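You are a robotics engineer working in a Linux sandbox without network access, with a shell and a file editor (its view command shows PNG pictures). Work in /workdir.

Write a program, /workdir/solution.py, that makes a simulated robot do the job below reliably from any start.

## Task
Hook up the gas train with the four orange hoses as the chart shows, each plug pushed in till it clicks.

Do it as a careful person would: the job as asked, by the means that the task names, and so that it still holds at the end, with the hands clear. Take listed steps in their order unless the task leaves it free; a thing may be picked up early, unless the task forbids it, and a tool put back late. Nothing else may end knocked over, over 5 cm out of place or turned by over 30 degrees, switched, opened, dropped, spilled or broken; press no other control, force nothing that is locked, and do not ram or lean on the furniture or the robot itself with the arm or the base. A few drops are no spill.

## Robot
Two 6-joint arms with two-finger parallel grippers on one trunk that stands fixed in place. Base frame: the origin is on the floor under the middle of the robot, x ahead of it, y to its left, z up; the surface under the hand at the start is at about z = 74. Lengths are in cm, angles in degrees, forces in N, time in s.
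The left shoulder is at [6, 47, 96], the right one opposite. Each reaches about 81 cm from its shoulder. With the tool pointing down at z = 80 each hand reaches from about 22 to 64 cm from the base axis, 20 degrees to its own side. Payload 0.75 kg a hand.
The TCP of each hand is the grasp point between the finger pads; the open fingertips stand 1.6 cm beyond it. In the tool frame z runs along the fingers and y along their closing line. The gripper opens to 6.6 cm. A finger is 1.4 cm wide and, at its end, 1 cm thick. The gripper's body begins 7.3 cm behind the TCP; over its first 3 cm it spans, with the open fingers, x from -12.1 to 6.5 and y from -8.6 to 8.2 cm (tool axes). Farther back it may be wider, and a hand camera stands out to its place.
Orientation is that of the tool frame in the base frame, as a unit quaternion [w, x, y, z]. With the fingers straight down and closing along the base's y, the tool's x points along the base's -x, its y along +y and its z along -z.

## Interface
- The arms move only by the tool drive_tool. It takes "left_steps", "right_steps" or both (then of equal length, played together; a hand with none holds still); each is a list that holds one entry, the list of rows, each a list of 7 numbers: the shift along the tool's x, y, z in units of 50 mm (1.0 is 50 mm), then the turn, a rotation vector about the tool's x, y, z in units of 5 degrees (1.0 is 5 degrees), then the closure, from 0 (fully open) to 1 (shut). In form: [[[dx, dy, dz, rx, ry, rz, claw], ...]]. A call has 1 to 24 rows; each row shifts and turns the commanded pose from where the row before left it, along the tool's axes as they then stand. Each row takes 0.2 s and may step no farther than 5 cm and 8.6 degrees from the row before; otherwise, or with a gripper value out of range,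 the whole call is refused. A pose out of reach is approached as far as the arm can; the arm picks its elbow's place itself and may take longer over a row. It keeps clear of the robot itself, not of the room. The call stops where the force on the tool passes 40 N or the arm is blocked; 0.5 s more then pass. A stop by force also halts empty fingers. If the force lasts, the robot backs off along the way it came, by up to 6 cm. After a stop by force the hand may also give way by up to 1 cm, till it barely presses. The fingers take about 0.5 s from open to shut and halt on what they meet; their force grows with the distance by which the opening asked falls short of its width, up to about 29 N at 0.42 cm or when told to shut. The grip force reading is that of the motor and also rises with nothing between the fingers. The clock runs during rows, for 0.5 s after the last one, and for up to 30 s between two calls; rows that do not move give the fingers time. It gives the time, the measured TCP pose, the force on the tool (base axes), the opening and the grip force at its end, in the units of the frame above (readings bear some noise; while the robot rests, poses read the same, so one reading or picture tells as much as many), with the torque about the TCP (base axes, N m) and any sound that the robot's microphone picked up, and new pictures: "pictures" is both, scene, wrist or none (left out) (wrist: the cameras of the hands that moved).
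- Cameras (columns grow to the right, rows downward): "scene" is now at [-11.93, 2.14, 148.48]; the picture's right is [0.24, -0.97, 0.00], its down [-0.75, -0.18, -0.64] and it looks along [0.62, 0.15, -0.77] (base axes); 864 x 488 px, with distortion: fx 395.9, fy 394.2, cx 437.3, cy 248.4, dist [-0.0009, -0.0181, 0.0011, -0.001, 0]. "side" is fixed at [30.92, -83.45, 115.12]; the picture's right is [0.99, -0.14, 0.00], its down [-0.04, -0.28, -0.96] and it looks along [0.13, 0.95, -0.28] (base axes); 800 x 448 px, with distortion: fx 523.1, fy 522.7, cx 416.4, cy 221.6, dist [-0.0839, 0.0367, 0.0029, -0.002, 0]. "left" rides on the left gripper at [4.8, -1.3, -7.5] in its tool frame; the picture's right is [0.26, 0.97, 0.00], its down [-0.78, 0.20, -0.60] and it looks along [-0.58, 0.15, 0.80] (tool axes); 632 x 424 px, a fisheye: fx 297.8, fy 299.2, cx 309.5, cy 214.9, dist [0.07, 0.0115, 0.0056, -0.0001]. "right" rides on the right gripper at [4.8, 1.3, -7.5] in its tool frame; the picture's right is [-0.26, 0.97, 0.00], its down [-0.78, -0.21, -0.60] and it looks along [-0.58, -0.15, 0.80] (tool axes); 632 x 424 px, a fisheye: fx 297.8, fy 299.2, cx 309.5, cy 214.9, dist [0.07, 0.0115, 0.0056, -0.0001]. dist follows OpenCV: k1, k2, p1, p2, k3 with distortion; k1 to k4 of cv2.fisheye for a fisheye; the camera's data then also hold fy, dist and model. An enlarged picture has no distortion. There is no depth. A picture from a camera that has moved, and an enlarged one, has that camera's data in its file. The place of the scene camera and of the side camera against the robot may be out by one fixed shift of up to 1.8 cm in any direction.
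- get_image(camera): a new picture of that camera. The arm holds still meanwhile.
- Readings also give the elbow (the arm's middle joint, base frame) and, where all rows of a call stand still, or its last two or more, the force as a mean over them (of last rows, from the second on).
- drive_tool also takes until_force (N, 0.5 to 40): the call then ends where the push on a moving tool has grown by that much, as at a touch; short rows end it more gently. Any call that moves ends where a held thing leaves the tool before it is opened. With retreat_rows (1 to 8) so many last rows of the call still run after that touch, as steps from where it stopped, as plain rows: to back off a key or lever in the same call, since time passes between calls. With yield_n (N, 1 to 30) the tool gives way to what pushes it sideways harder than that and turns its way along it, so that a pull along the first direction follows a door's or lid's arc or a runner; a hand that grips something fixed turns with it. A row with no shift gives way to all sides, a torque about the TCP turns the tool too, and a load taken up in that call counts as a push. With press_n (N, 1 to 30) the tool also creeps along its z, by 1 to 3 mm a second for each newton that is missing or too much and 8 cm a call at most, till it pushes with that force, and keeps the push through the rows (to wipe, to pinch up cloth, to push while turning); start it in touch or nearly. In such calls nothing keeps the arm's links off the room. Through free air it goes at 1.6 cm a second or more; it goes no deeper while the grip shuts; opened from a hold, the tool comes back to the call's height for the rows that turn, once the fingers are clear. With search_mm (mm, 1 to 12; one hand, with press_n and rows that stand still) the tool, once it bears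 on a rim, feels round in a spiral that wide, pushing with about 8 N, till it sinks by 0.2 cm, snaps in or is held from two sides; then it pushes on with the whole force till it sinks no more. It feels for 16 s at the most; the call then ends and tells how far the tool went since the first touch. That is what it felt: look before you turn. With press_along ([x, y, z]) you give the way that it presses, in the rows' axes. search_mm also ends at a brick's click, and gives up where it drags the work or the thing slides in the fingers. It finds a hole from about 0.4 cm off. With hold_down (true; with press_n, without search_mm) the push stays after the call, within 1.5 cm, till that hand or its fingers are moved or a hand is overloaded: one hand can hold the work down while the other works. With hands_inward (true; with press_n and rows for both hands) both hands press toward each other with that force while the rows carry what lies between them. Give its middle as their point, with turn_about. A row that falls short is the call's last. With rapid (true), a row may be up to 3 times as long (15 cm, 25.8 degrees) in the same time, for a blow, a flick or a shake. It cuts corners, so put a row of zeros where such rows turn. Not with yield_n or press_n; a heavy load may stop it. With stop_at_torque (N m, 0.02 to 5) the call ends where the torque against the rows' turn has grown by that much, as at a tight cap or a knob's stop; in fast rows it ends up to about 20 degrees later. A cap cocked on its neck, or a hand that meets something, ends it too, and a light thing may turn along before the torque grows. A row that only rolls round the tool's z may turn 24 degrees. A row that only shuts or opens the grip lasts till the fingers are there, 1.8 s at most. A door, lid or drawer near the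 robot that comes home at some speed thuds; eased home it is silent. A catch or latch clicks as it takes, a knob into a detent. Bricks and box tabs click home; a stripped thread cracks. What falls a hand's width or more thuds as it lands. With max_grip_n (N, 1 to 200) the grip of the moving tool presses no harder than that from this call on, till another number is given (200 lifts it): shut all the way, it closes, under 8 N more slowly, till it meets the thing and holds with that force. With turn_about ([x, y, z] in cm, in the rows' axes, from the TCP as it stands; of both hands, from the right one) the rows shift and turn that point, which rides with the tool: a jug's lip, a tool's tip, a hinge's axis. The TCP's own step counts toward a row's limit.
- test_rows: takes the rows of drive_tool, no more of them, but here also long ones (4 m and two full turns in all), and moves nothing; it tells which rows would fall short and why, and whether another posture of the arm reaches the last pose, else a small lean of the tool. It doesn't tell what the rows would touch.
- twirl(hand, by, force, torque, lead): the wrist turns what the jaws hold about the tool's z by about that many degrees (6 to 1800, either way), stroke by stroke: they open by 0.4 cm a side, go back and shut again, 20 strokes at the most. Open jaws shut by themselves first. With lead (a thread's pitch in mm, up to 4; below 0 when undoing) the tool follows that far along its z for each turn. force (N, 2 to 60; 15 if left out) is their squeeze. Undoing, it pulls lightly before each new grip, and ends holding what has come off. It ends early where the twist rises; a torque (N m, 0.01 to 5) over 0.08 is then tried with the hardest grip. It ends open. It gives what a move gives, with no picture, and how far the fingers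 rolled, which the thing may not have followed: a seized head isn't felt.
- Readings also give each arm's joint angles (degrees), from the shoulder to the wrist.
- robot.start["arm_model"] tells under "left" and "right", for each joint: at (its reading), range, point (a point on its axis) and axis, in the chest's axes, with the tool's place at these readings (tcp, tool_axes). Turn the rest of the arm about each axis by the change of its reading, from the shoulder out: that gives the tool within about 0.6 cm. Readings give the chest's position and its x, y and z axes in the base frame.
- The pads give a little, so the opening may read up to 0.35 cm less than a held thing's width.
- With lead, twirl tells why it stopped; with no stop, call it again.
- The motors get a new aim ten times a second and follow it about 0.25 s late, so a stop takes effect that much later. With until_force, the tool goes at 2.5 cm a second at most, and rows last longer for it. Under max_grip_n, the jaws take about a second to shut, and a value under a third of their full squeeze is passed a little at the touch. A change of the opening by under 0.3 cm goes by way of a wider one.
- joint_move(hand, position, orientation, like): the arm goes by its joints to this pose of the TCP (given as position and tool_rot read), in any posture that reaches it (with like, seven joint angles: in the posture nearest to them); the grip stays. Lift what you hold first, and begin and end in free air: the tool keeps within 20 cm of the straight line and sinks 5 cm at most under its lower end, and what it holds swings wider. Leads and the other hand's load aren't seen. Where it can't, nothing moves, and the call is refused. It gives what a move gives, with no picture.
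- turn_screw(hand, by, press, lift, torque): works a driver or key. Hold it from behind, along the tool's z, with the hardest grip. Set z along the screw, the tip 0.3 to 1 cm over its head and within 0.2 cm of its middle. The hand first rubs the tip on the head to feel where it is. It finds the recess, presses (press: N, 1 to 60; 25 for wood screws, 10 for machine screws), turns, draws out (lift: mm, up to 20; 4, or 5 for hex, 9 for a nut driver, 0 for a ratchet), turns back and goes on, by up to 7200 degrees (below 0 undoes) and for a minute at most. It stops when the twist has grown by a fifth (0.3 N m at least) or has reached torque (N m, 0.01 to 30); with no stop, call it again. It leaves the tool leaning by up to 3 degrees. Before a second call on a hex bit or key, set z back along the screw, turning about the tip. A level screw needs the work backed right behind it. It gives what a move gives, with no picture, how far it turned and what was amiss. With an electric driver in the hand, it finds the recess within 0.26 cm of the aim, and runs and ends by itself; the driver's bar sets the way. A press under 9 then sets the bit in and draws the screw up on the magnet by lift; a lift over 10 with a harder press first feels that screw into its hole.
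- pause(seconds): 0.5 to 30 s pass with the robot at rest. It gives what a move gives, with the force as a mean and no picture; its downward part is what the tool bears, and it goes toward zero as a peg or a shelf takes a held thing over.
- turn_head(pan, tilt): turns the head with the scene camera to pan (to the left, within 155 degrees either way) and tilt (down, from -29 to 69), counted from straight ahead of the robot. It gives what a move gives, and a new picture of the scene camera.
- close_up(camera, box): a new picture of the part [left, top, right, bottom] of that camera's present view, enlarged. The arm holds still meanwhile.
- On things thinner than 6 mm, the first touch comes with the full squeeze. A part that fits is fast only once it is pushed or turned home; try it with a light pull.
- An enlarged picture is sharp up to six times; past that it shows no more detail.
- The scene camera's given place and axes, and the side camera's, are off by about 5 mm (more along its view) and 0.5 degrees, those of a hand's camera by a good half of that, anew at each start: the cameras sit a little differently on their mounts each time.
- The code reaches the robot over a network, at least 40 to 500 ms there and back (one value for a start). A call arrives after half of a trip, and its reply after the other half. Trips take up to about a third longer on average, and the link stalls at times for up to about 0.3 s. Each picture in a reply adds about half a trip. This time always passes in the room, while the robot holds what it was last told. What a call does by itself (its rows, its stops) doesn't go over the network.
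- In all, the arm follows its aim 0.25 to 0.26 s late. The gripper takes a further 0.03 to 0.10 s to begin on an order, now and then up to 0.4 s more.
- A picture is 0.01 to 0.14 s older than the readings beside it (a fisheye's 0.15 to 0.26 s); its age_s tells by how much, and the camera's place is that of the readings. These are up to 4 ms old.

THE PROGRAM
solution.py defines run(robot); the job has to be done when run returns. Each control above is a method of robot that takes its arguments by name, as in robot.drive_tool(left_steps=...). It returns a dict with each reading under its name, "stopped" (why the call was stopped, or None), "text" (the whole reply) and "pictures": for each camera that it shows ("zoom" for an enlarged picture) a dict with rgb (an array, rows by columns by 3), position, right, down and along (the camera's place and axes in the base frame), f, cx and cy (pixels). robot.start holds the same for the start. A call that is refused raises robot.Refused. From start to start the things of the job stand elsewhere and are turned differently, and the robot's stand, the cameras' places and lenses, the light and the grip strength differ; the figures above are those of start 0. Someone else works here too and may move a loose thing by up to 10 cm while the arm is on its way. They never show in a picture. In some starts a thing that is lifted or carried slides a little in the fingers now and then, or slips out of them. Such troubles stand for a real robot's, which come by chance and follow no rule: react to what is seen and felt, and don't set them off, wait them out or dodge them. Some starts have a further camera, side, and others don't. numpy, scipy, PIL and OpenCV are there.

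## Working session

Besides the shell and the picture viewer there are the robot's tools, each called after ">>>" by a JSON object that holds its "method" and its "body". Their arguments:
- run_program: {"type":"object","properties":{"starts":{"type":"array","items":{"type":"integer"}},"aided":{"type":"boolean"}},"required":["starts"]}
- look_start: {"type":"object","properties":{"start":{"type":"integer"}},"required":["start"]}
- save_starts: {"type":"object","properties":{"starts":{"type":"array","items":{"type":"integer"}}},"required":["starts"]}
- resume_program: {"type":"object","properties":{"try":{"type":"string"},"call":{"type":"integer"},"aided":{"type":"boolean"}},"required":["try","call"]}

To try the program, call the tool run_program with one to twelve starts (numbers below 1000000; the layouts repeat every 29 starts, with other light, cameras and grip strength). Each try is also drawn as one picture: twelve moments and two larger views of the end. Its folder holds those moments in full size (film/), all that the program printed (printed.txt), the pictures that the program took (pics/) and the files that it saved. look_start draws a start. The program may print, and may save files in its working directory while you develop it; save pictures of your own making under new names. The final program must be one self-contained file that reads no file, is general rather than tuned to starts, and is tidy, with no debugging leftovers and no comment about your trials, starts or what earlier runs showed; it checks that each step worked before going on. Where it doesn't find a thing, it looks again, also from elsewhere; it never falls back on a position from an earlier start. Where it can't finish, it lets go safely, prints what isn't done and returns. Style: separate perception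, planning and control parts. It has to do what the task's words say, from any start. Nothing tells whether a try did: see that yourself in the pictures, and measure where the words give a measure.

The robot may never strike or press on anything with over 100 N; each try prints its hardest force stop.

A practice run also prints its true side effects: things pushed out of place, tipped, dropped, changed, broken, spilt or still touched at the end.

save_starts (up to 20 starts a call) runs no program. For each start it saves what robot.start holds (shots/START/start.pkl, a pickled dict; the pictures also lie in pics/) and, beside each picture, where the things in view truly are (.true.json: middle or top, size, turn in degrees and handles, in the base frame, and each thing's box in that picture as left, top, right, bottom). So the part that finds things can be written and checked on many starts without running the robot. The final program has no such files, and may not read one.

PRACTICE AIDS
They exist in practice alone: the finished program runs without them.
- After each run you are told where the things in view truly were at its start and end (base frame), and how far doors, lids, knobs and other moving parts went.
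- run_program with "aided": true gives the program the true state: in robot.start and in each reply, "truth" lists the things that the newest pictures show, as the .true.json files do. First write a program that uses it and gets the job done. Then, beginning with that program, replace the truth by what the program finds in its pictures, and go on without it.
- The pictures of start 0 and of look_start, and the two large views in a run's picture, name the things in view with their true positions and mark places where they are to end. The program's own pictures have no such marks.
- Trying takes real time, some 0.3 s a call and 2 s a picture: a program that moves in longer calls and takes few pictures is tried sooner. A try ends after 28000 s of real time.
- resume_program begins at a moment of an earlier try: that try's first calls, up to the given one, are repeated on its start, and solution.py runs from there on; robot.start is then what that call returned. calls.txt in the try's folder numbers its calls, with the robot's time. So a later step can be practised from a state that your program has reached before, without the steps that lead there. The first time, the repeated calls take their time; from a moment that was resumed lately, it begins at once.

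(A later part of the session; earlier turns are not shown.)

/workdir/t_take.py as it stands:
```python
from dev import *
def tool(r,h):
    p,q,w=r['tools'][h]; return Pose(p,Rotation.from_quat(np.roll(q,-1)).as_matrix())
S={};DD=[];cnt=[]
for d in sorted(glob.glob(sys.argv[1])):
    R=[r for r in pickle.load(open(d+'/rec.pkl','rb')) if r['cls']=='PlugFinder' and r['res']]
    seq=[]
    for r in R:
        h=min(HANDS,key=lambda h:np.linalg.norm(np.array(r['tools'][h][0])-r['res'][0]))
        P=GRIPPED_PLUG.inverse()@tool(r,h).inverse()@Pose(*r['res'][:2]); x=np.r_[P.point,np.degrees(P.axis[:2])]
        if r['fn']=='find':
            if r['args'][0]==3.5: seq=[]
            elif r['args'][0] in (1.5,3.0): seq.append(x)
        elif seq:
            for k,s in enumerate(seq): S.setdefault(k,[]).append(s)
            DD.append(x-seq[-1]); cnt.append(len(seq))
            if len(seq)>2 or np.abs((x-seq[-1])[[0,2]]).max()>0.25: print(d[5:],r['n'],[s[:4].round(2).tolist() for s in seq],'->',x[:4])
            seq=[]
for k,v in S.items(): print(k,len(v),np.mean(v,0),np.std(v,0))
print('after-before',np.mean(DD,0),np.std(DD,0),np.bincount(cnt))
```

View /workdir/v/a.png

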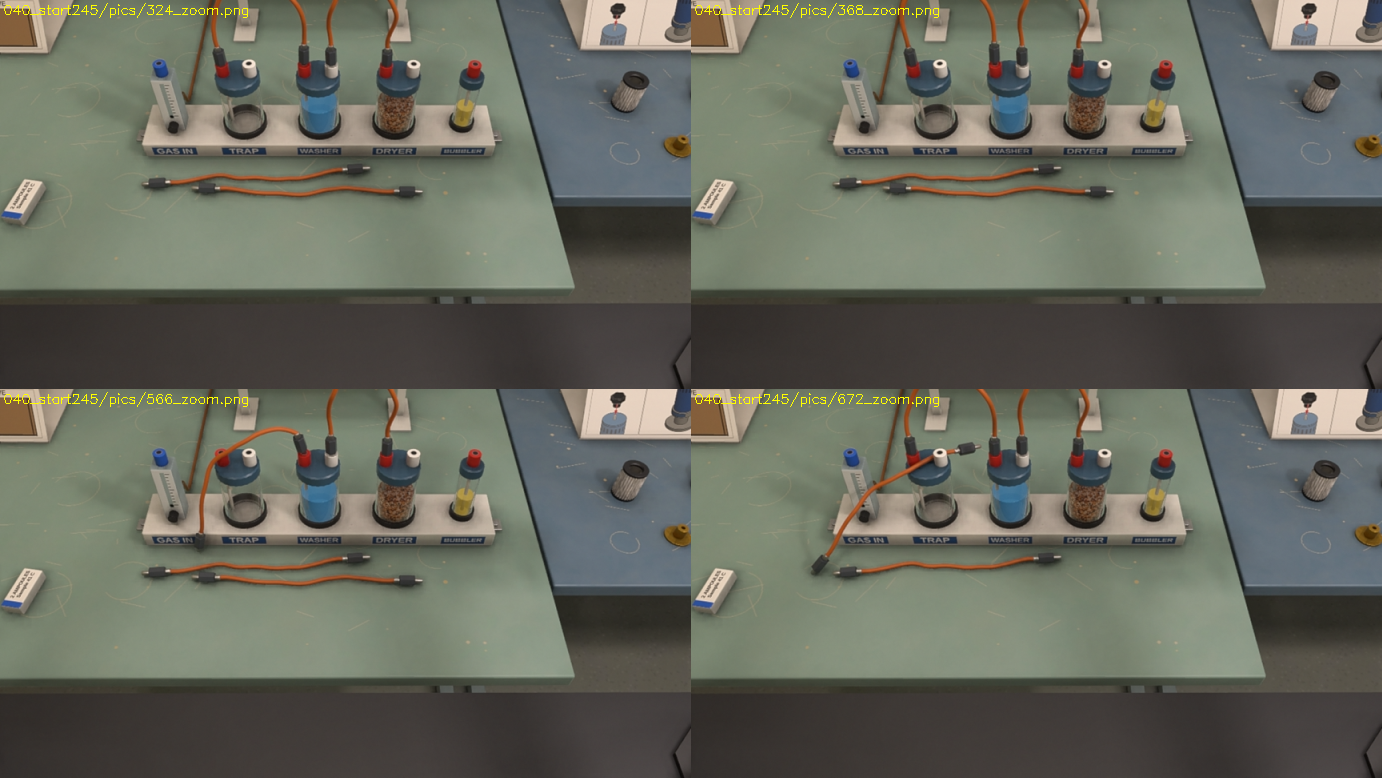

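```bash
cd /workdir && grep -l "left the tool" runs/*/log.txt; grep -h "left the tool" runs/*/log.txt | grep -v Setback | cut -c1-150; echo; grep -c "" runs/0[2-4]*/log.txt | wc -l; grep "thud\|pop" runs/0[3-4]*/log.txt | cut -c1-170; sed -i 's/elif seq:/elif seq and r["fn"]=="locate":/; s/if r\[.fn.\]==.find.:/if r["fn"]=="refine": continue\n        if r["fn"]=="find":/' t_take.py; python3 t_take.py 'runs/040*'
```

```text
runs/028_start3/log.txt
runs/031_start10/log.txt
runs/036_start132/log.txt
runs/040_start245/log.txt
[346   701s]     r [28.56 -4.17 75.69] F[ 3  4 -1] w0.0 q[ 55  49  76  19  66 -36] ['stopped in row 4 (right hand): the held thing left the tool; the 
[164   308s]     r [39.85  5.07 76.07] F[-2 -2  2] w0.0 q[ 60  52  71 -20  30 -29] ['stopped in row 3 (right hand): the held thing left the tool; the 
[396   789s]     l [ 22.44   7.25 104.05] F[-1  4 -3] w0.54 q[ 74  -2 102 -16  56  32] | r [42.22 -6.43 91.56] F[-2 -4  2] w0.0 q[  58   22  112 -112 
[256   556s]     l [49.49  6.2  89.12] F[-2  2  2] w0.03 q[ 53  35  84 -58  38  84] ['stopped in row 2 (left hand): the held thing left the tool; the 

62
runs/032_start13/log.txt:[184   408s]     l [51.08 17.3  95.94] F[ 0  0 -5] w1.39 q[ 52  31  84 -66  68 105] ['heard: pop']
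runs/032_start15/log.txt:[ 86   182s]     l [51.15  4.51 94.51] F[ 3 -4 -7] w1.39 q[ 55  35  80 -70  43  87] ['heard: pop']
runs/032_start15/log.txt:[ 93   208s]     l [ 28.06  42.81 103.88] F[ 4 -1  2] w2.69 q[ 10 -26 119   1  86   9] ['heard: thud, thud, thud']
runs/032_start16/log.txt:[165   359s]     r [45.55 -4.24 97.31] F[-1 -1 -1] w1.37 q[ 61  27  88 -72  46  96] ['heard: pop']
runs/032_start16/log.txt:[171   380s]     r [ 29.7  -10.32  83.18] F[ 0 -1 -3] w2.67 q[ 61  36  84  -8  75 -26] ['heard: thud, thud']
runs/035_start25/log.txt:[ 63   121s]     r [48.16 -0.64 95.38] F[ 0  0 -2] w1.46 q[ 60  34  84 -86  41 106] ['heard: pop']
runs/040_start245/log.txt:[511  1225s]     l [46.56 13.19 92.88] F[-3  8  1] w2.75 q[ 60  52  61 -70  99 139] ['heard: pop']
040_start203 35 [[-0.1, 0.28, 0.03, -7.43]] -> [ 0.15 -0.13 -0.09 -0.69]
040_start203 361 [[-0.73, 0.02, -0.12, 2.96], [0.43, 0.05, 0.11, -2.05], [-0.45, -0.04, -0.1, 7.37], [0.42, 0.07, 0.12, -3.28]] -> [ 0.33 -0.07  0.01 -0.25]
040_start205 132 [[1.14, 0.34, -0.45, 7.61], [0.1, -0.2, -0.14, 12.68]] -> [ 0.87 -0.03 -0.4   4.35]
040_start205 228 [[-0.78, 0.6, -0.1, 19.53], [-0.6, -0.2, 0.24, 11.76], [-0.33, -0.07, -0.07, -7.54]] -> [-0.26  0.18 -0.11 -9.28]
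040_start207 140 [[-0.8, -0.35, -0.02, 4.1], [0.4, 0.44, 0.0, -9.62], [-0.11, -0.17, -0.38, -0.82]] -> [ 0.13 -0.09 -0.28  0.99]
040_start210 36 [[-0.17, 0.09, -0.41, -4.54], [0.33, 0.02, 0.03, 3.51]] -> [-0.03 -0.05 -0.04  4.  ]
040_start210 126 [[1.05, -0.16, 0.17, -8.27], [-0.11, 0.04, -0.41, -8.11], [0.07, 0.11, -0.16, 1.77]] -> [ 0.16 -0.05 -0.2  -3.28]
040_start210 241 [[-0.41, 0.36, 0.17, -0.34], [-0.58, -0.19, -0.03, 2.04], [-0.0, -0.33, 0.05, 2.75]] -> [ 0.09 -0.05 -0.01 -1.17]
040_start211 345 [[-0.52, 1.34, 0.51, -9.48], [1.17, -0.96, -0.61, 16.51], [-0.55, 0.21, 0.21, 9.63], [0.19, 0.04, 0.07, -7.22]] -> [-0.14  0.06 -0.04 -7.71]
040_start215 406 [[0.17, 0.24, 0.81, -1.55], [-0.09, -0.15, -0.07, -0.68]] -> [-0.27  0.31 -0.37  0.66]
040_start215 447 [[0.55, 0.36, 0.56, 0.36], [0.16, 0.25, 0.38, -2.24], [-0.0, -0.06, -0.01, -1.65]] -> [-0.05  0.31 -0.06 -1.72]
040_start216 83 [[-0.22, -0.26, -0.47, 17.71], [-0.2, -0.05, -0.23, -5.04]] -> [ -0.46   0.24  -0.17 -12.97]
040_start216 254 [[-0.11, 0.02, 0.37, 3.73], [0.1, 0.16, 0.38, -2.06], [-0.03, 0.2, -0.21, -1.34]] -> [ 0.04  0.06 -0.23 -1.92]
040_start217 86 [[0.4, 0.16, -0.14, 14.54], [-0.04, 0.04, -0.07, 22.98]] -> [-0.47  0.04 -0.01 -7.62]
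040_start221 454 [[-0.24, 0.06, 0.16, 0.03]] -> [ 0.07  0.2   0.11 -1.19]
040_start243 39 [[-0.99, 0.22, -0.34, 6.78], [0.42, 0.13, -0.03, -3.31], [0.07, -0.02, -0.18, -1.68]] -> [ 0.08 -0.18 -0.11 -3.53]
040_start243 341 [[1.08, 0.36, 0.59, 5.1], [-0.63, 0.03, -0.08, 3.33], [0.4, -0.21, 0.01, 19.05], [-0.46, 0.04, 0.13, 2.71], [0.09, -0.01, -0.05, 14.01]] -> [ 0.23 -0.01 -0.09 -4.56]
040_start243 393 [[0.2, 0.1, -0.27, 7.76]] -> [ 0.46  0.01 -0.27  4.53]
040_start245 549 [[0.05, 0.25, -0.81, 10.35], [-0.15, 0.03, 0.14, 4.41]] -> [0.12 0.13 0.12 1.1 ]
040_start252 78 [[0.33, 0.53, -0.27, 13.54], [-0.11, 0.02, -0.06, 13.99]] -> [-0.52 -0.02  0.01 -5.92]
040_start252 240 [[-1.58, -0.18, 0.52, -4.8], [0.65, -0.24, -0.24, 12.93], [-0.55, -0.05, -0.01, -13.97], [0.3, 0.2, -0.35, -9.41]] -> [ 0.34  0.1  -0.34 -4.08]
040_start252 356 [[-0.66, -0.36, 0.47, -10.26], [0.43, 0.01, -0.38, -7.45], [0.1, 0.1, -0.03, -1.37]] -> [ 0.12  0.13 -0.03 -2.45]
0 96 [-0.07  0.04 -0.1   3.6   0.09] [0.52 0.3  0.35 8.65 2.8 ]
1 47 [ 0.04 -0.01 -0.05  2.36 -0.88] [0.3  0.19 0.18 8.13 3.51]
2 12 [-0.11 -0.03 -0.07  1.02 -1.14] [0.28 0.16 0.14 8.01 2.1 ]
3 4 [ 0.11  0.09 -0.01 -4.3  -0.04] [0.34 0.07 0.2  4.6  2.47]
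4 1 [ 0.09 -0.01 -0.05 14.01 -4.  ] [0. 0. 0. 0. 0.]
after-before [ 0.03  0.05 -0.03 -3.84  0.25] [0.17 0.22 0.08 9.32 2.43] [ 0 49 35  8  3  1]
```

```bash
cd /workdir && wc -l src/*.py && cat src/00_head.py src/40_plan.py
```

```text
  209 src/00_head.py
   73 src/10_rack.py
  188 src/20_bench.py
  350 src/30_fit.py
  431 src/40_plan.py
  193 src/50_control.py
  395 src/60_job.py
 1839 total
"""Hook up the gas train: four hoses, eight plugs, as the chart shows.

For each link one hand pinches a hose near its end and lifts it. The other hand takes the
plug that then hangs down, lines it up with its port by its own camera and pushes it home.
The second plug, which now dangles before the rack, is taken and pushed home the same way.
"""
import copy
import itertools

import cv2
import numpy as np
from scipy import ndimage
from scipy.spatial.transform import Rotation

# ----------------------------------------------------------------------------
# The equipment (cm, degrees)
# ----------------------------------------------------------------------------
BENCH_Z = 74.0
STAND_FRONT, STAND_Z = 19.5, 83.3

PORT_Z = BENCH_Z + 15.6
PORT_R, PORT_H, PORT_ROUND, HOLE_R = 0.9, 2.0, 0.105, 0.392
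# The ports from left to right, and the four links between them on the chart.
PORTS = (("gas in", "blue"), ("trap", "red"), ("trap", "white"), ("washer", "red"),
         ("washer", "white"), ("dryer", "red"), ("dryer", "white"), ("bubbler", "red"))
PORT_OFFSETS = np.array([0.0, 9.0, 13.0, 21.0, 25.0, 33.0, 37.0, 46.0])
LINKS = ((0, 2), (1, 3), (4, 5), (6, 7))
# Upright parts of the rack: offset along the row, distance before it, radius, top.
VESSELS = ((0.0, 0.0, 2.0, 87.6), (0.0, 3.0, 1.4, 81.5), (11.0, 0.0, 3.3, 87.6),
           (23.0, 0.0, 3.3, 87.6), (35.0, 0.0, 3.3, 87.6), (46.0, 0.0, 2.1, 87.6))
BASE_HALF_DEPTH, BASE_OVERHANG, BASE_Z = 4.7, 4.0, 77.0

# A plug along its axis, from the middle of its hexagon toward its nose.
HEX_R, HEX_END, HEX_END_R = 0.835, 1.2, 0.77
NOSE_R, NOSE_END, NOSE_END_R = 0.335, 2.4, 0.25
FERRULE_R, FERRULE_END = 0.43, -2.0
HOSE_R, HOSE_LENGTH = 0.37, 27.0
# By so much a gripped plug sinks into the pads.
PAD_GIVE = 0.09
# The root of the hose's bending stiffness over a plug's weight.
HOSE_BEND = 8.1

UP = np.array([0.0, 0.0, 1.0])
HANDS = ("left", "right")
SIDE = {"left": 1.0, "right": -1.0}
OTHER = {"left": "right", "right": "left"}


# ----------------------------------------------------------------------------
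# Geometry
# ----------------------------------------------------------------------------
def unit(v):
    v = np.asarray(v, float)
    return v / (np.linalg.norm(v, axis=-1, keepdims=True) + 1e-12)


def turn(axis, degrees):
    return Rotation.from_rotvec(unit(axis) * np.radians(degrees)).as_matrix()


def heading_vector(degrees):
    return np.array([np.cos(np.radians(degrees)), np.sin(np.radians(degrees)), 0.0])


def heading_of(v):
    return np.degrees(np.arctan2(v[1], v[0]))


def wrap(degrees):
    return (degrees + 180.0) % 360.0 - 180.0


def angle_between(a, b):
    return np.degrees(np.arccos(np.clip(unit(a) @ unit(b), -1.0, 1.0)))


def across(v, axis):
    """The part of v at right angles to the unit vector axis."""
    return v - (v @ axis) * axis


def turn_onto(a, b):
    """The least rotation that takes direction a to direction b."""
    return turn(np.cross(a, b), angle_between(a, b))


def rotation_vector(R):
    return np.degrees(Rotation.from_matrix(R).as_rotvec())


def frame_along(axis, hint):
    """Axes with z along axis and x toward hint."""
    z = unit(axis)
    x = unit(across(np.asarray(hint, float), z))
    return np.stack([x, np.cross(z, x), z], -1)


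def distances(points, others):
    """From each of the points to the nearest of the others."""
    if not len(others):
        return np.full(len(points), np.inf)
    return np.linalg.norm(np.asarray(points)[:, None] - others, axis=-1).min(1)


class Pose:
    """A frame: its origin and its axes as columns. A plug's z points along its nose."""

    def __init__(self, point, axes, score=0.0):
        self.point, self.axes, self.score = np.asarray(point, float), np.asarray(axes, float), score

    @property
    def axis(self):
        return self.axes[:, 2]

    def along(self, distance):
        return self.point + distance * self.axis

    def world(self, local):
        return self.point + np.asarray(local, float) @ self.axes.T

    def local(self, world):
        return (np.asarray(world, float) - self.point) @ self.axes

    def __matmul__(self, inner):
        return Pose(self.world(inner.point), self.axes @ inner.axes, inner.score)

    def inverse(self):
        return Pose(-self.point @ self.axes, self.axes.T)

    def shifted(self, shift):
        return Pose(self.point + shift, self.axes, self.score)

    def backed(self, distance):
        return self.shifted(-distance * self.axis)

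    def rolled(self, degrees):
        return Pose(self.point, self.axes @ turn(UP, degrees))

    def angle_to(self, other):
        return np.linalg.norm(rotation_vector(self.axes.T @ other.axes))

    def toward(self, other, share):
        spin = rotation_vector(self.axes.T @ other.axes)
        return Pose(self.point + share * (other.point - self.point),
                    self.axes @ turn(spin, share * np.linalg.norm(spin)))


class View:
    """A picture with its camera."""

    def __init__(self, picture):
        self.rgb = picture["rgb"]
        axes = np.array([picture["right"], picture["down"], picture["along"]], float).T
        self.pose = Pose(picture["position"], Rotation.from_matrix(axes).as_matrix())
        self.focal = np.array([picture["f"], picture.get("fy", picture["f"])], float)
        self.centre = np.array([picture["cx"], picture["cy"]], float)
        self.size = np.array(self.rgb.shape[1::-1], float)
        self.fisheye = picture["dist"] if picture.get("model") == "fisheye" else None

    def placed(self, pose):
        view = copy.copy(self)
        view.pose = pose
        return view

    def project(self, points):
        local = self.pose.local(points)
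        if self.fisheye is None:
            return local[..., :2] / np.maximum(local[..., 2:], 1e-3) * self.focal + self.centre
        angle = np.arctan2(np.linalg.norm(local[..., :2], axis=-1, keepdims=True), local[..., 2:])
        radius = angle * np.polyval([*self.fisheye[::-1], 1.0], angle ** 2)
        return unit(local[..., :2]) * radius * self.focal + self.centre

    def at_depth(self, pixels, depth):
        """The places that pixels of an enlarged picture show, at this depth."""
        xy = (np.asarray(pixels, float) - self.centre) / self.focal
        return self.pose.world(np.concatenate([xy, np.ones_like(xy[..., :1])], -1) * depth)

    def scale_at(self, points):
        """Pixels per cm."""
        return self.focal[0] / self.pose.local(points)[..., 2]

    def shows(self, points, margin=0.0):
        pixels = self.project(points)
        return np.all((pixels >= margin) & (pixels <= self.size - 1 - margin), axis=-1)

    def box(self, points, reach=0.0):
        """The part of the picture that holds the points and so many cm round them."""
        pixels = self.project(points)
        margin = reach * self.focal[0] / distances([self.pose.point], points)[0]
        low, high = pixels.min(0) - margin, pixels.max(0) + margin
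        size = np.minimum(np.maximum(high - low, 0.6 * np.max(high - low)), self.size)
        low = np.clip((low + high - size) / 2, 0, self.size - size)
        return [int(v) for v in (*low, *(low + size))]


def sample(image, pixels):
    """Bilinear samples of an image at (..., 2) pixels."""
    flat = np.asarray(pixels, np.float32).reshape(-1, 2)
    count = len(flat)
    grid = np.resize(flat, (-(-count // 1024), 1024, 2))
    values = cv2.remap(image, grid, None, cv2.INTER_LINEAR, borderMode=cv2.BORDER_REPLICATE)
    values = values.reshape(-1, *image.shape[2:])[:count]
    return values.reshape(np.shape(pixels)[:-1] + image.shape[2:])


def blurred(image, sigma):
    return cv2.GaussianBlur(np.asarray(image, np.float32), (0, 0), sigma)


# ----------------------------------------------------------------------------
# Planning: the arms' kinematics
# ----------------------------------------------------------------------------
UPPER_ARM, UPPER_ARM_BEND, FOREARM, HAND_LENGTH = 30.59, 11.31, 30.0, 19.97
# The six joints that move. The wrist keeps to one side of its straight posture.
JOINT_RANGES = np.array([[-175, 175], [-104, 70], [16, 178], [-175, 175], [10, 126], [-175, 175]], float)
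JOINT_STIFFNESS = np.array([6.0, 6.0, 6.0, 1.0, 1.5, 1.0])  # N m per degree
X_AXIS, Y_AXIS = np.eye(3)[:2]
TOOL_ON_WRIST = turn(Y_AXIS, 90)
POINTING_DOWN = turn(Y_AXIS, 180)


def shoulder(hand):
    return np.array([6.0, 47.0 * SIDE[hand], 96.0])


def forward(hand, q):
    """The tool's pose at these joint angles."""
    sign = -SIDE[hand]
    base = turn(UP, sign * q[0])
    forearm = base @ turn(Y_AXIS, q[1] + q[2] - 90)
    wrist = shoulder(hand) + base @ turn(Y_AXIS, q[1] + UPPER_ARM_BEND) @ UP * UPPER_ARM + FOREARM * forearm[:, 0]
    axes = forearm @ Rotation.from_euler("XYX", q[3:] * [sign, 1, sign], degrees=True).as_matrix() @ TOOL_ON_WRIST
    return Pose(wrist + HAND_LENGTH * axes[:, 2], axes)


def inverse(hand, pose):
    """The joint angles for a pose of the tool; beyond reach, those of the stretched arm."""
    sign = -SIDE[hand]
    wrist = pose.along(-HAND_LENGTH) - shoulder(hand)
    span = np.linalg.norm(wrist)
    rise = np.degrees(np.arcsin(wrist[2] / span))
    upper, lower = (np.degrees(np.arccos(np.clip((a * a + span ** 2 - b * b) / (2 * a * span), -1, 1)))
                    for a, b in ((UPPER_ARM, FOREARM), (FOREARM, UPPER_ARM)))
    lift, pitch = 90 - rise - upper - UPPER_ARM_BEND, lower - rise
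    m = (turn(UP, heading_of(wrist)) @ turn(Y_AXIS, pitch)).T @ pose.axes @ TOOL_ON_WRIST.T
    roll, bend, twist = np.degrees([np.arctan2(m[1, 0], -m[2, 0]), np.arccos(np.clip(m[0, 0], -1, 1)),
                                    np.arctan2(m[0, 1], m[0, 2])])
    return np.array([sign * heading_of(wrist), lift, pitch + 90 - lift, sign * roll, bend, sign * twist])


def joint_room(hand, poses):
    """The least that any joint has left of its range in these poses."""
    q = np.array([inverse(hand, pose) for pose in poses])
    return np.minimum(q - JOINT_RANGES[:, 0], JOINT_RANGES[:, 1] - q).min()


def is_rolled_over(hand, pose):
    """Whether the hand faces so far inward that its wrist must roll the other way round."""
    return inverse(hand, pose)[3] > 30.0


def jacobian(hand, q):
    """How far the TCP moves for a degree of each joint."""
    here = forward(hand, q).point
    return np.array([forward(hand, q + step).point - here for step in 0.01 * np.eye(6)]).T / 0.01


def joint_path(hand, start, goal, count=12):
    a, b = inverse(hand, start), inverse(hand, goal)
    return [forward(hand, a + share * (b - a)) for share in np.linspace(0, 1, count + 1)[1:-1]] + [goal]


# ----------------------------------------------------------------------------
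# Planning: what is in the way
# ----------------------------------------------------------------------------
FULL_OPENING, FINGERTIP = 6.6, 1.6


def finger_points(opening):
    """The fingers are wedges."""
    return np.array([(side * min(0.7 + 0.28 * back, 2.5), hand * (opening / 2 + thick * min(0.1 + 0.47 * back, 2.6)),
                      FINGERTIP - back)
                     for back in (0.0, 1.0, 2.0, 3.2, 4.3, 5.4, 7.0, 8.5)
                     for side in (-1, 0, 1) for hand in (-1, 1) for thick in (0, 1)])


BODY_POINTS = np.array([*itertools.product((-1.8, 1.8), np.linspace(-7.8, 7.8, 9), (-7.0, -9.7)),
                        *itertools.product((4.0, 6.3), (-2.2, 2.2), (-7.0, -9.0)),
                        *itertools.product((-7.5, -12.1), (-2.2, 2.2), (-8.9, -13.2)),
                        *itertools.product((-3.0, 3.0), (-3.0, 3.0), (-14.0, -18.0, -22.0))])


def hanging_hose(start, outward, rise, length):
    """The centre line and the plug of a hose that leaves a fixed place so many degrees above level."""
    angles = np.radians(np.linspace(0.5, 75, 150))
    places = -FERRULE_END * np.array([np.sin(angles), np.cos(angles)])
    tips, line, count = angles, [places], int(length / 0.25)
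    for _ in range(count):
        angles = angles + places[0] / HOSE_BEND ** 2 * length / count
        places = places + np.array([np.sin(angles), np.cos(angles)]) * length / count
        line.append(places)
    k = np.argmax(angles > np.radians(90 + rise))
    plane = np.array([-heading_vector(outward), UP])
    line = np.array(line)[::-1, :, k] @ plane
    nose = -np.array([np.sin(tips[k]), np.cos(tips[k])]) @ plane
    return line - line[0] + start, Pose(start - line[0], frame_along(nose, heading_vector(outward)))


class Rack:
    """The row of ports, and the plugs that sit in them."""

    def __init__(self, ports):
        self.ports = ports
        self.plugged = set()

    @property
    def frame(self):
        """At the first port's foot: x away from the robot, y to the left."""
        left = unit((self.ports[0] - self.ports[-1]) * [1, 1, 0])
        return Pose(self.ports[0] * [1, 1, 0], np.stack([np.cross(left, UP), left, UP], -1))

    @property
    def x(self):
        return self.ports[:, 0].mean()

    @property
    def forecourt(self):
        """Two corners of the part of the bench where hoses may lie."""
        return (12.0, -52.0), (self.x - BASE_HALF_DEPTH + 1.0, 52.0)

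    def is_behind(self, hose):
        """Whether the hose lies before the rack's base, whose dark labels look much like plugs."""
        return self.frame.local([plug.point for plug in hose.plugs])[:, 0].mean() < -BASE_HALF_DEPTH - 0.6

    def clearance(self, points, stand_slack=0.0):
        """How far the nearest of the points is from the rack, its hoses and the robot's stand."""
        x, y, z = self.frame.local(points).T
        gaps = [np.maximum(points[:, 0] - STAND_FRONT, z - STAND_Z) + stand_slack,
                np.max([np.abs(x) - BASE_HALF_DEPTH, y - BASE_OVERHANG, -y - PORT_OFFSETS[-1] - BASE_OVERHANG,
                        z - BASE_Z], 0)]
        posts = [(offset, 0.0, PORT_R, PORT_Z + 7.0 * (k in self.plugged)) for k, offset in enumerate(PORT_OFFSETS)]
        for offset, before, radius, top in (*VESSELS, *posts):
            gaps.append(np.maximum(np.hypot(x + before, y + offset) - radius, z - top))
        return np.min(gaps)

    def room(self, pose, opening):
        return self.clearance(pose.world(np.concatenate([finger_points(opening), BODY_POINTS])))


def shortfall(value, wanted):
    return max(0.0, wanted - value)


def parked(hand):
    return Pose([28.0, 43.0 * SIDE[hand], 104.0], POINTING_DOWN)


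def surveying(hand):
    """From here the hand's camera looks down on the strip of bench beside the robot's stand."""
    return Pose([32.0, 8.0 * SIDE[hand], 103.0], turn(Y_AXIS, 20.0) @ POINTING_DOWN)


def route(hand, rack, start, goal, opening, hoses=()):
    """A path between two poses that keeps off the rack, the bench and hoses in the air."""
    outline = np.concatenate([finger_points(opening)[::5], BODY_POINTS])

    def aside(pose, back, height):
        x, y, z = pose.point
        return Pose([min(x, rack.x - back), y, max(z, height)], pose.axes)

    def cost(pose):
        points = pose.world(outline)
        return (shortfall(rack.clearance(points), 3.0) ** 2 + shortfall(points[:, 2].min(), BENCH_Z + 4.0) ** 2
                + 0.5 * shortfall(distances(points, hoses).min(), 4.0) ** 2)

    choices = [[]]
    for back, height in ((12, 88), (12, 97), (21, 92), (21, 100)):
        first, last = aside(start, back, height), aside(goal, back, height)
        choices += [[first], [last], [first, last]]
    paths = []
    for between in choices:
        if not between or joint_room(hand, between) > 2:
            stops = [start, *between, goal]
            path = [pose for a, b in zip(stops, stops[1:]) for pose in joint_path(hand, a, b, 8)]
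            steps = np.linalg.norm(np.diff([start.point] + [pose.point for pose in path], axis=0), axis=1)
            paths.append((steps @ (0.3 + np.array([cost(pose) for pose in path])) + len(between), path))
    return min(paths, key=lambda option: option[0])[1]


# ----------------------------------------------------------------------------
# Planning: grasps
# ----------------------------------------------------------------------------
# A plug is taken from behind and aside, so that the hand's camera sees its nose and the port.
GRIP_ANGLE = 60.0
NOSE_IN_TOOL = turn(Y_AXIS, GRIP_ANGLE) @ UP
AHEAD_IN_TOOL = turn(Y_AXIS, GRIP_ANGLE - 90) @ UP
GRIPPED_PLUG = Pose(0.65 * NOSE_IN_TOOL + 0.5 * AHEAD_IN_TOOL, frame_along(NOSE_IN_TOOL, AHEAD_IN_TOOL))
RELEASE_OPENING, CATCH_OPENING = 2.7, 5.0
# The lifted hose hangs from a hand that is tipped so far toward its long end, and droops in the fingers.
LIFT_TIP, PINCH_DROOP = 30.0, 7.0


def gripping(plug, heading):
    """The tool's pose for taking a plug while it faces this way."""
    return Pose(plug.point, frame_along(plug.axis, heading_vector(heading))) @ GRIPPED_PLUG.inverse()


def upright_plug(port, height):
    """A plug with its nose so high over the port."""
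    return Pose(port + (height + NOSE_END) * UP, POINTING_DOWN)


def over_port(held, mouth, heading, height):
    """The tool's pose that stands the held plug on the port's axis, its nose so high over the mouth."""
    axes = gripping(upright_plug(mouth.point, 0.0), heading).axes
    axes = turn_onto(axes @ held.axis, -mouth.axis) @ axes
    return Pose(mouth.along(height) - axes @ held.along(NOSE_END), axes)


def pinching(spot, heading, tip, lean):
    """The tool's pose on a hose that runs on along the heading: tipped toward that end, leaning aside."""
    axes = turn(UP, heading) @ turn(X_AXIS, lean) @ turn(Y_AXIS, -tip) @ POINTING_DOWN
    return Pose(spot, axes).backed(FINGERTIP - HOSE_R)


def cheapest(options):
    """Of options that begin with their cost, the one of least cost; None if there is none."""
    return min(options, key=lambda option: option[0], default=None)


def port_headings(hand, rack, port, held=GRIPPED_PLUG, spare=5.0):
    """The ways that this hand can face with a plug in this port, each with a cost."""
    options = []
    for heading in range(-60, 61, 5):
        seated, over = (over_port(held, Pose(rack.ports[port], np.eye(3)), heading, height) for height in (-1.2, 4.5))
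        joints = joint_room(hand, [seated, over, over.backed(4.0), seated.backed(7.0)])
        room = rack.room(seated.shifted(1.5 * UP), RELEASE_OPENING)
        if joints > spare and room > 0.2 and not is_rolled_over(hand, seated):
            options.append((shortfall(joints, 25) / 6 + 4 * shortfall(room, 1.0), heading))
    return options


def port_heading(hand, rack, port, wanted, held=GRIPPED_PLUG):
    """The cost of plugging this port with this hand, and the way to face for it."""
    return cheapest([(cost + abs(heading - wanted) / 20, heading)
                     for cost, heading in port_headings(hand, rack, port, held)])


def watching(plug, heading):
    """The tool's pose for finding a plug that should hang about there."""
    return gripping(plug, heading).backed(11.0).shifted(-1.0 * UP)


def catch_room(hand, rack, poses):
    """What the joints have left in these poses, and how far the open hand keeps from everything."""
    low = min(pose.world(BODY_POINTS)[:, 2].min() for pose in poses) - BENCH_Z
    return joint_room(hand, poses), min(low + 0.5, *(rack.room(pose, CATCH_OPENING) for pose in poses))


def catch_heading(hand, rack, plug, hose_heading, wanted):
    """The cost of taking a hanging plug with this hand, and the way to face for it."""
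    options = []
    for heading in range(-50, 51, 5):
        pose = gripping(plug, heading)
        joints, room = catch_room(hand, rack, [pose, pose.backed(4.5), watching(plug, heading)])
        if joints > 4 and room > 1.0 and abs(wrap(hose_heading - heading)) < 135 and not is_rolled_over(hand, pose):
            options.append((abs(heading - wanted) / 20 + shortfall(joints, 25) / 6 + shortfall(room, 3.0), heading))
    return cheapest(options)


def catching(hand, rack, plug, heading):
    """The tool's pose on a hanging plug, leaning with it as far as there is room."""
    options = []
    for lean in (1.0, 0.75, 0.5, 0.25, 0.0):
        pose = gripping(Pose(plug.point, frame_along(lean * plug.axis - (1 - lean) * UP, X_AXIS)), heading)
        joints, room = catch_room(hand, rack, [pose, pose.backed(4.5)])
        options.append((shortfall(joints, 3.0) + shortfall(room, 0.6) - 0.01 * lean, pose))
    return cheapest(options)[1]


def with_room(rack, pose):
    """The pose, raised as far as the open hand needs to clear the robot's stand."""
    while rack.room(pose, FULL_OPENING) < 1.0:
        pose = pose.shifted(0.5 * UP)
    return pose


class Pinch:
    """Where and how a hand takes a hose from the bench."""

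    def __init__(self, hand, hose, index, tip, lean, opening):
        self.hand, self.hose, self.tip, self.lean, self.opening = hand, hose, tip, lean, opening
        self.piece, self.spot = hose.line[max(index - 4, 0):index + 5], hose.line[index]
        self.long_end = HOSE_LENGTH - TRACE_STEP * index
        self.heading = heading_of(hose.line[index + 2] - hose.line[index - 2])

    def pose(self, shift=0.0):
        """The fingertips touch the bench. A leaning hand's lower finger sticks there, so it is set near the hose."""
        pose = pinching(self.spot + shift, self.heading, self.tip, self.lean)
        closing = pose.axes[:, 1]
        pose = pose.shifted(np.clip(4 * closing[2], -1, 1) * (self.opening / 2 - 0.95) * closing)
        return pose.backed((pose.world(finger_points(self.opening))[:, 2].min() - BENCH_Z) / pose.axis[2])

    def lookout(self, farther=0.0):
        """From here the hand's camera sees the plug beside the spot."""
        return self.pose(self.hose.plugs[0].along(0.3 + farther) - self.spot).backed(14.0)

    def cost(self, rack, failed):
        """How awkward the hand's pose is; None if it can't be taken."""
        pose = self.pose()
        joints = joint_room(self.hand, [pose, self.lookout()])
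        if joints < 4:
            return None
        body = np.concatenate([pose.backed(back).world(BODY_POINTS) for back in (-0.3, 2.0, 4.0, 6.0, 8.0)])
        fingers = rack.clearance(pose.world(finger_points(self.opening))) + 0.7
        if min(rack.clearance(body) - 0.4, fingers) < 0:
            return None
        room = min(rack.clearance(body, stand_slack=0.8) - 0.4, fingers)
        # Beside its plug a hose stands a little off the bench, where a leaning hand takes it best.
        leaning = abs(self.lean / 18) ** 3 * np.interp(HOSE_LENGTH - self.long_end, (1.5, 4.5), (1.0, 2.0))
        repeats = sum(0.7 for pinch in failed if pinch.hand == self.hand and pinch.lean == self.lean
                      and np.linalg.norm(pinch.spot - self.spot) < 6.0)
        return self.tip / 30 + leaning + repeats + shortfall(joints, 15) / 8 + 1.4 * shortfall(room, 2.1) ** 2


def plan_pinch(hand, rack, hoses, failed, farthest=9.5):
    """The cost of the best pinch that this hand can make within so far of a plug, and that pinch."""
    options, shunned = [], [pinch.spot for pinch in failed if pinch.hand == hand]
    for whole in hoses:
        for hose in whole.from_each_end():
            others = [point for other in hoses if other is not whole for point in other.line]
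            others += [point for other in hoses for plug in other.plugs if plug is not hose.plugs[0]
                       for point in plug.world(inside(0.9, -1.2, 0.0, 1.2, 1.8))]
            for index in range(3, min(int(farthest / TRACE_STEP) + 1, len(hose.line) - 4), 2):
                free = distances(hose.line[index - 1:index + 2], others).min() - HOSE_R
                base = (4 * shortfall(0.25, whole.covered) + 3 * (len(whole.plugs) < 2) + 2 * shortfall(free, 2.4) ** 2
                        + 0.15 * abs(TRACE_STEP * index - 4)
                        + sum(1.5 for spot in shunned if np.linalg.norm(spot - hose.line[index]) < 1.5))
                if options and base > cheapest(options)[0]:
                    continue
                gap = min(free, rack.clearance(hose.line[index:index + 1], stand_slack=9.0) - 1.2)
                for tip, lean in itertools.product((0, 15, 30), (0, -8, 8, -13, 13, -20, 20, -26, 26)):
                    pinch = Pinch(hand, hose, index, tip, lean, np.clip(2 * (gap - 1.2), 1.9, 2.8))
                    if (cost := pinch.cost(rack, failed)) is not None:
                        options.append((base + cost, pinch))
    return cheapest(options)


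def plan_fetch(rack, hoses, failed):
    """Any pinch at all, for a hose that must first be laid in a better place."""
    best = cheapest(filter(None, (plan_pinch(hand, rack, hoses, failed, HOSE_LENGTH / 2) for hand in HANDS)))


class LinkPlan:
    """How one link is begun: the hand that plugs its first port, the way it faces, and the way
    that the hose then arches from it, forward of the rack and toward the second port."""

    def __init__(self, link, hand, heading, pinch):
        self.link, self.hand, self.heading, self.pinch = link, hand, heading, pinch
        self.first, self.second = link if hand == "left" else link[::-1]
        self.arch = -SIDE[hand] * min(132.0, 125.0 - SIDE[hand] * heading)


def plan_link(rack, links, hoses, failed_pinches, failed_plans):
    """The easiest link to begin, mindful of what has failed."""
    pinches = {hand: plan_pinch(hand, rack, hoses, failed_pinches) for hand in HANDS}
    options = []
    for link, hand in itertools.product(links, HANDS):
        pinch = pinches[OTHER[hand]]
        repeats = sum(plan.link == link and plan.hand == hand for plan in failed_plans)
        for cost, heading in port_headings(hand, rack, link[hand == "right"]) if pinch else ():
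            inward = -SIDE[hand] * heading
            cost += abs(inward - 20) / 20 + shortfall(inward, -5) / 5 + 0.2 * links.index(link) + 0.5 * repeats
            options.append((cost + pinch[0], LinkPlan(link, hand, heading, pinch[1])))
    best = cheapest(options)


def plan_handover(rack, plan):
    """The lifting hand's pose from which the far plug hangs before the other hand, and that plug."""
    place = np.array([rack.x - 14.0, 3.5 * SIDE[plan.hand], 89.0])
    rise = LIFT_TIP - plan.pinch.tip - PINCH_DROOP
    line, plug = hanging_hose(np.zeros(3), plan.arch + 180, rise, plan.pinch.long_end)
    shift = place - plug.point
    return pinching(shift, plan.arch + 180, LIFT_TIP, 0.0), line + shift, plug.shifted(shift)


def dangling(rack, port, arch):
    """The centre line and the free plug of a hose that sits in a port and arches this way."""
    return hanging_hose(rack.ports[port] + (HEX_END - FERRULE_END) * UP, arch, 90, HOSE_LENGTH)


def handiest_arch(rack):
    """From this arch the free plug dangles well clear of both the rack and the robot's stand."""
    return 125.0 + 1.6 * (rack.x - 42.5)


def plan_second_plug(rack, first, second, arch, wanted=0.0):
    """The hand that takes a dangling plug to its port, and the ways it faces at the plug and the port."""
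    plug, options = dangling(rack, first, arch)[1], []
    for hand in HANDS:
        plugging = port_heading(hand, rack, second, wanted)
        catching = plugging and catch_heading(hand, rack, plug, arch + 180, plugging[1])
        if catching:
            options.append((plugging[0] + catching[0], hand, catching[1], plugging[1]))
    best = cheapest(options)
    return best and best[1:]


def plan_swing(rack, first, second, arch, extra):
    """The hand that takes a seated plug, and the ways it faces before and after it has turned the
    hose forward. Some extra turn makes up for a plug that rolls in the fingers."""
    turns = [wrap(goal - arch) for goal in (handiest_arch(rack), -handiest_arch(rack))
             if plan_second_plug(rack, first, second, goal)]
    options = []
    for hand in HANDS:
        headings = {heading: cost for cost, heading in port_headings(hand, rack, first, spare=9.0)}
        for start, end, wanted in itertools.product(headings, headings, turns):
            clear = 180 - abs(wrap(arch - start))
            if start != end and clear > 15 and all(heading in headings for heading in range(*sorted((start, end)), 5)):
                miss = abs(end - start - wanted - np.copysign(extra, wanted))
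                cost = miss / 5 + shortfall(clear, 45) / 5 + headings[start] + 0.5 * headings[end]
                options.append((cost, hand, start, end))
    best = cheapest(options)
    return best and best[1:]


def way_down(hand, rack, hoses, tip, inward):
    """The path on which a hand lays its hose along the middle of the bench, beside the other hoses.
    It is tipped so far at first, and the hose leaves it so many degrees from straight ahead."""
    side, lying = SIDE[hand], [point for hose in hoses for point in hose.line]
    middle = max(side * rack.ports[:, 1].mean(), 0.0)
    lanes = {x: np.array([(x, (middle + y) * side, BENCH_Z) for y in range(-16, 15, 2)])
             for x in np.maximum(rack.x - np.array([16.0, 19.5, 23.0]), STAND_FRONT + 10.0)}
    x = max(lanes, key=lambda x: np.minimum(distances(lanes[x], lying), 4.0).mean())
    return [pinching(np.array([x, (middle + y) * side, z]), -inward * side, tip - less, 0.0)
            for y, z, less in ((2.0, 96.0, 0.0), (5.0, 86.0, 0.0), (12.0, BENCH_Z + 2.0, 15.0))]
```

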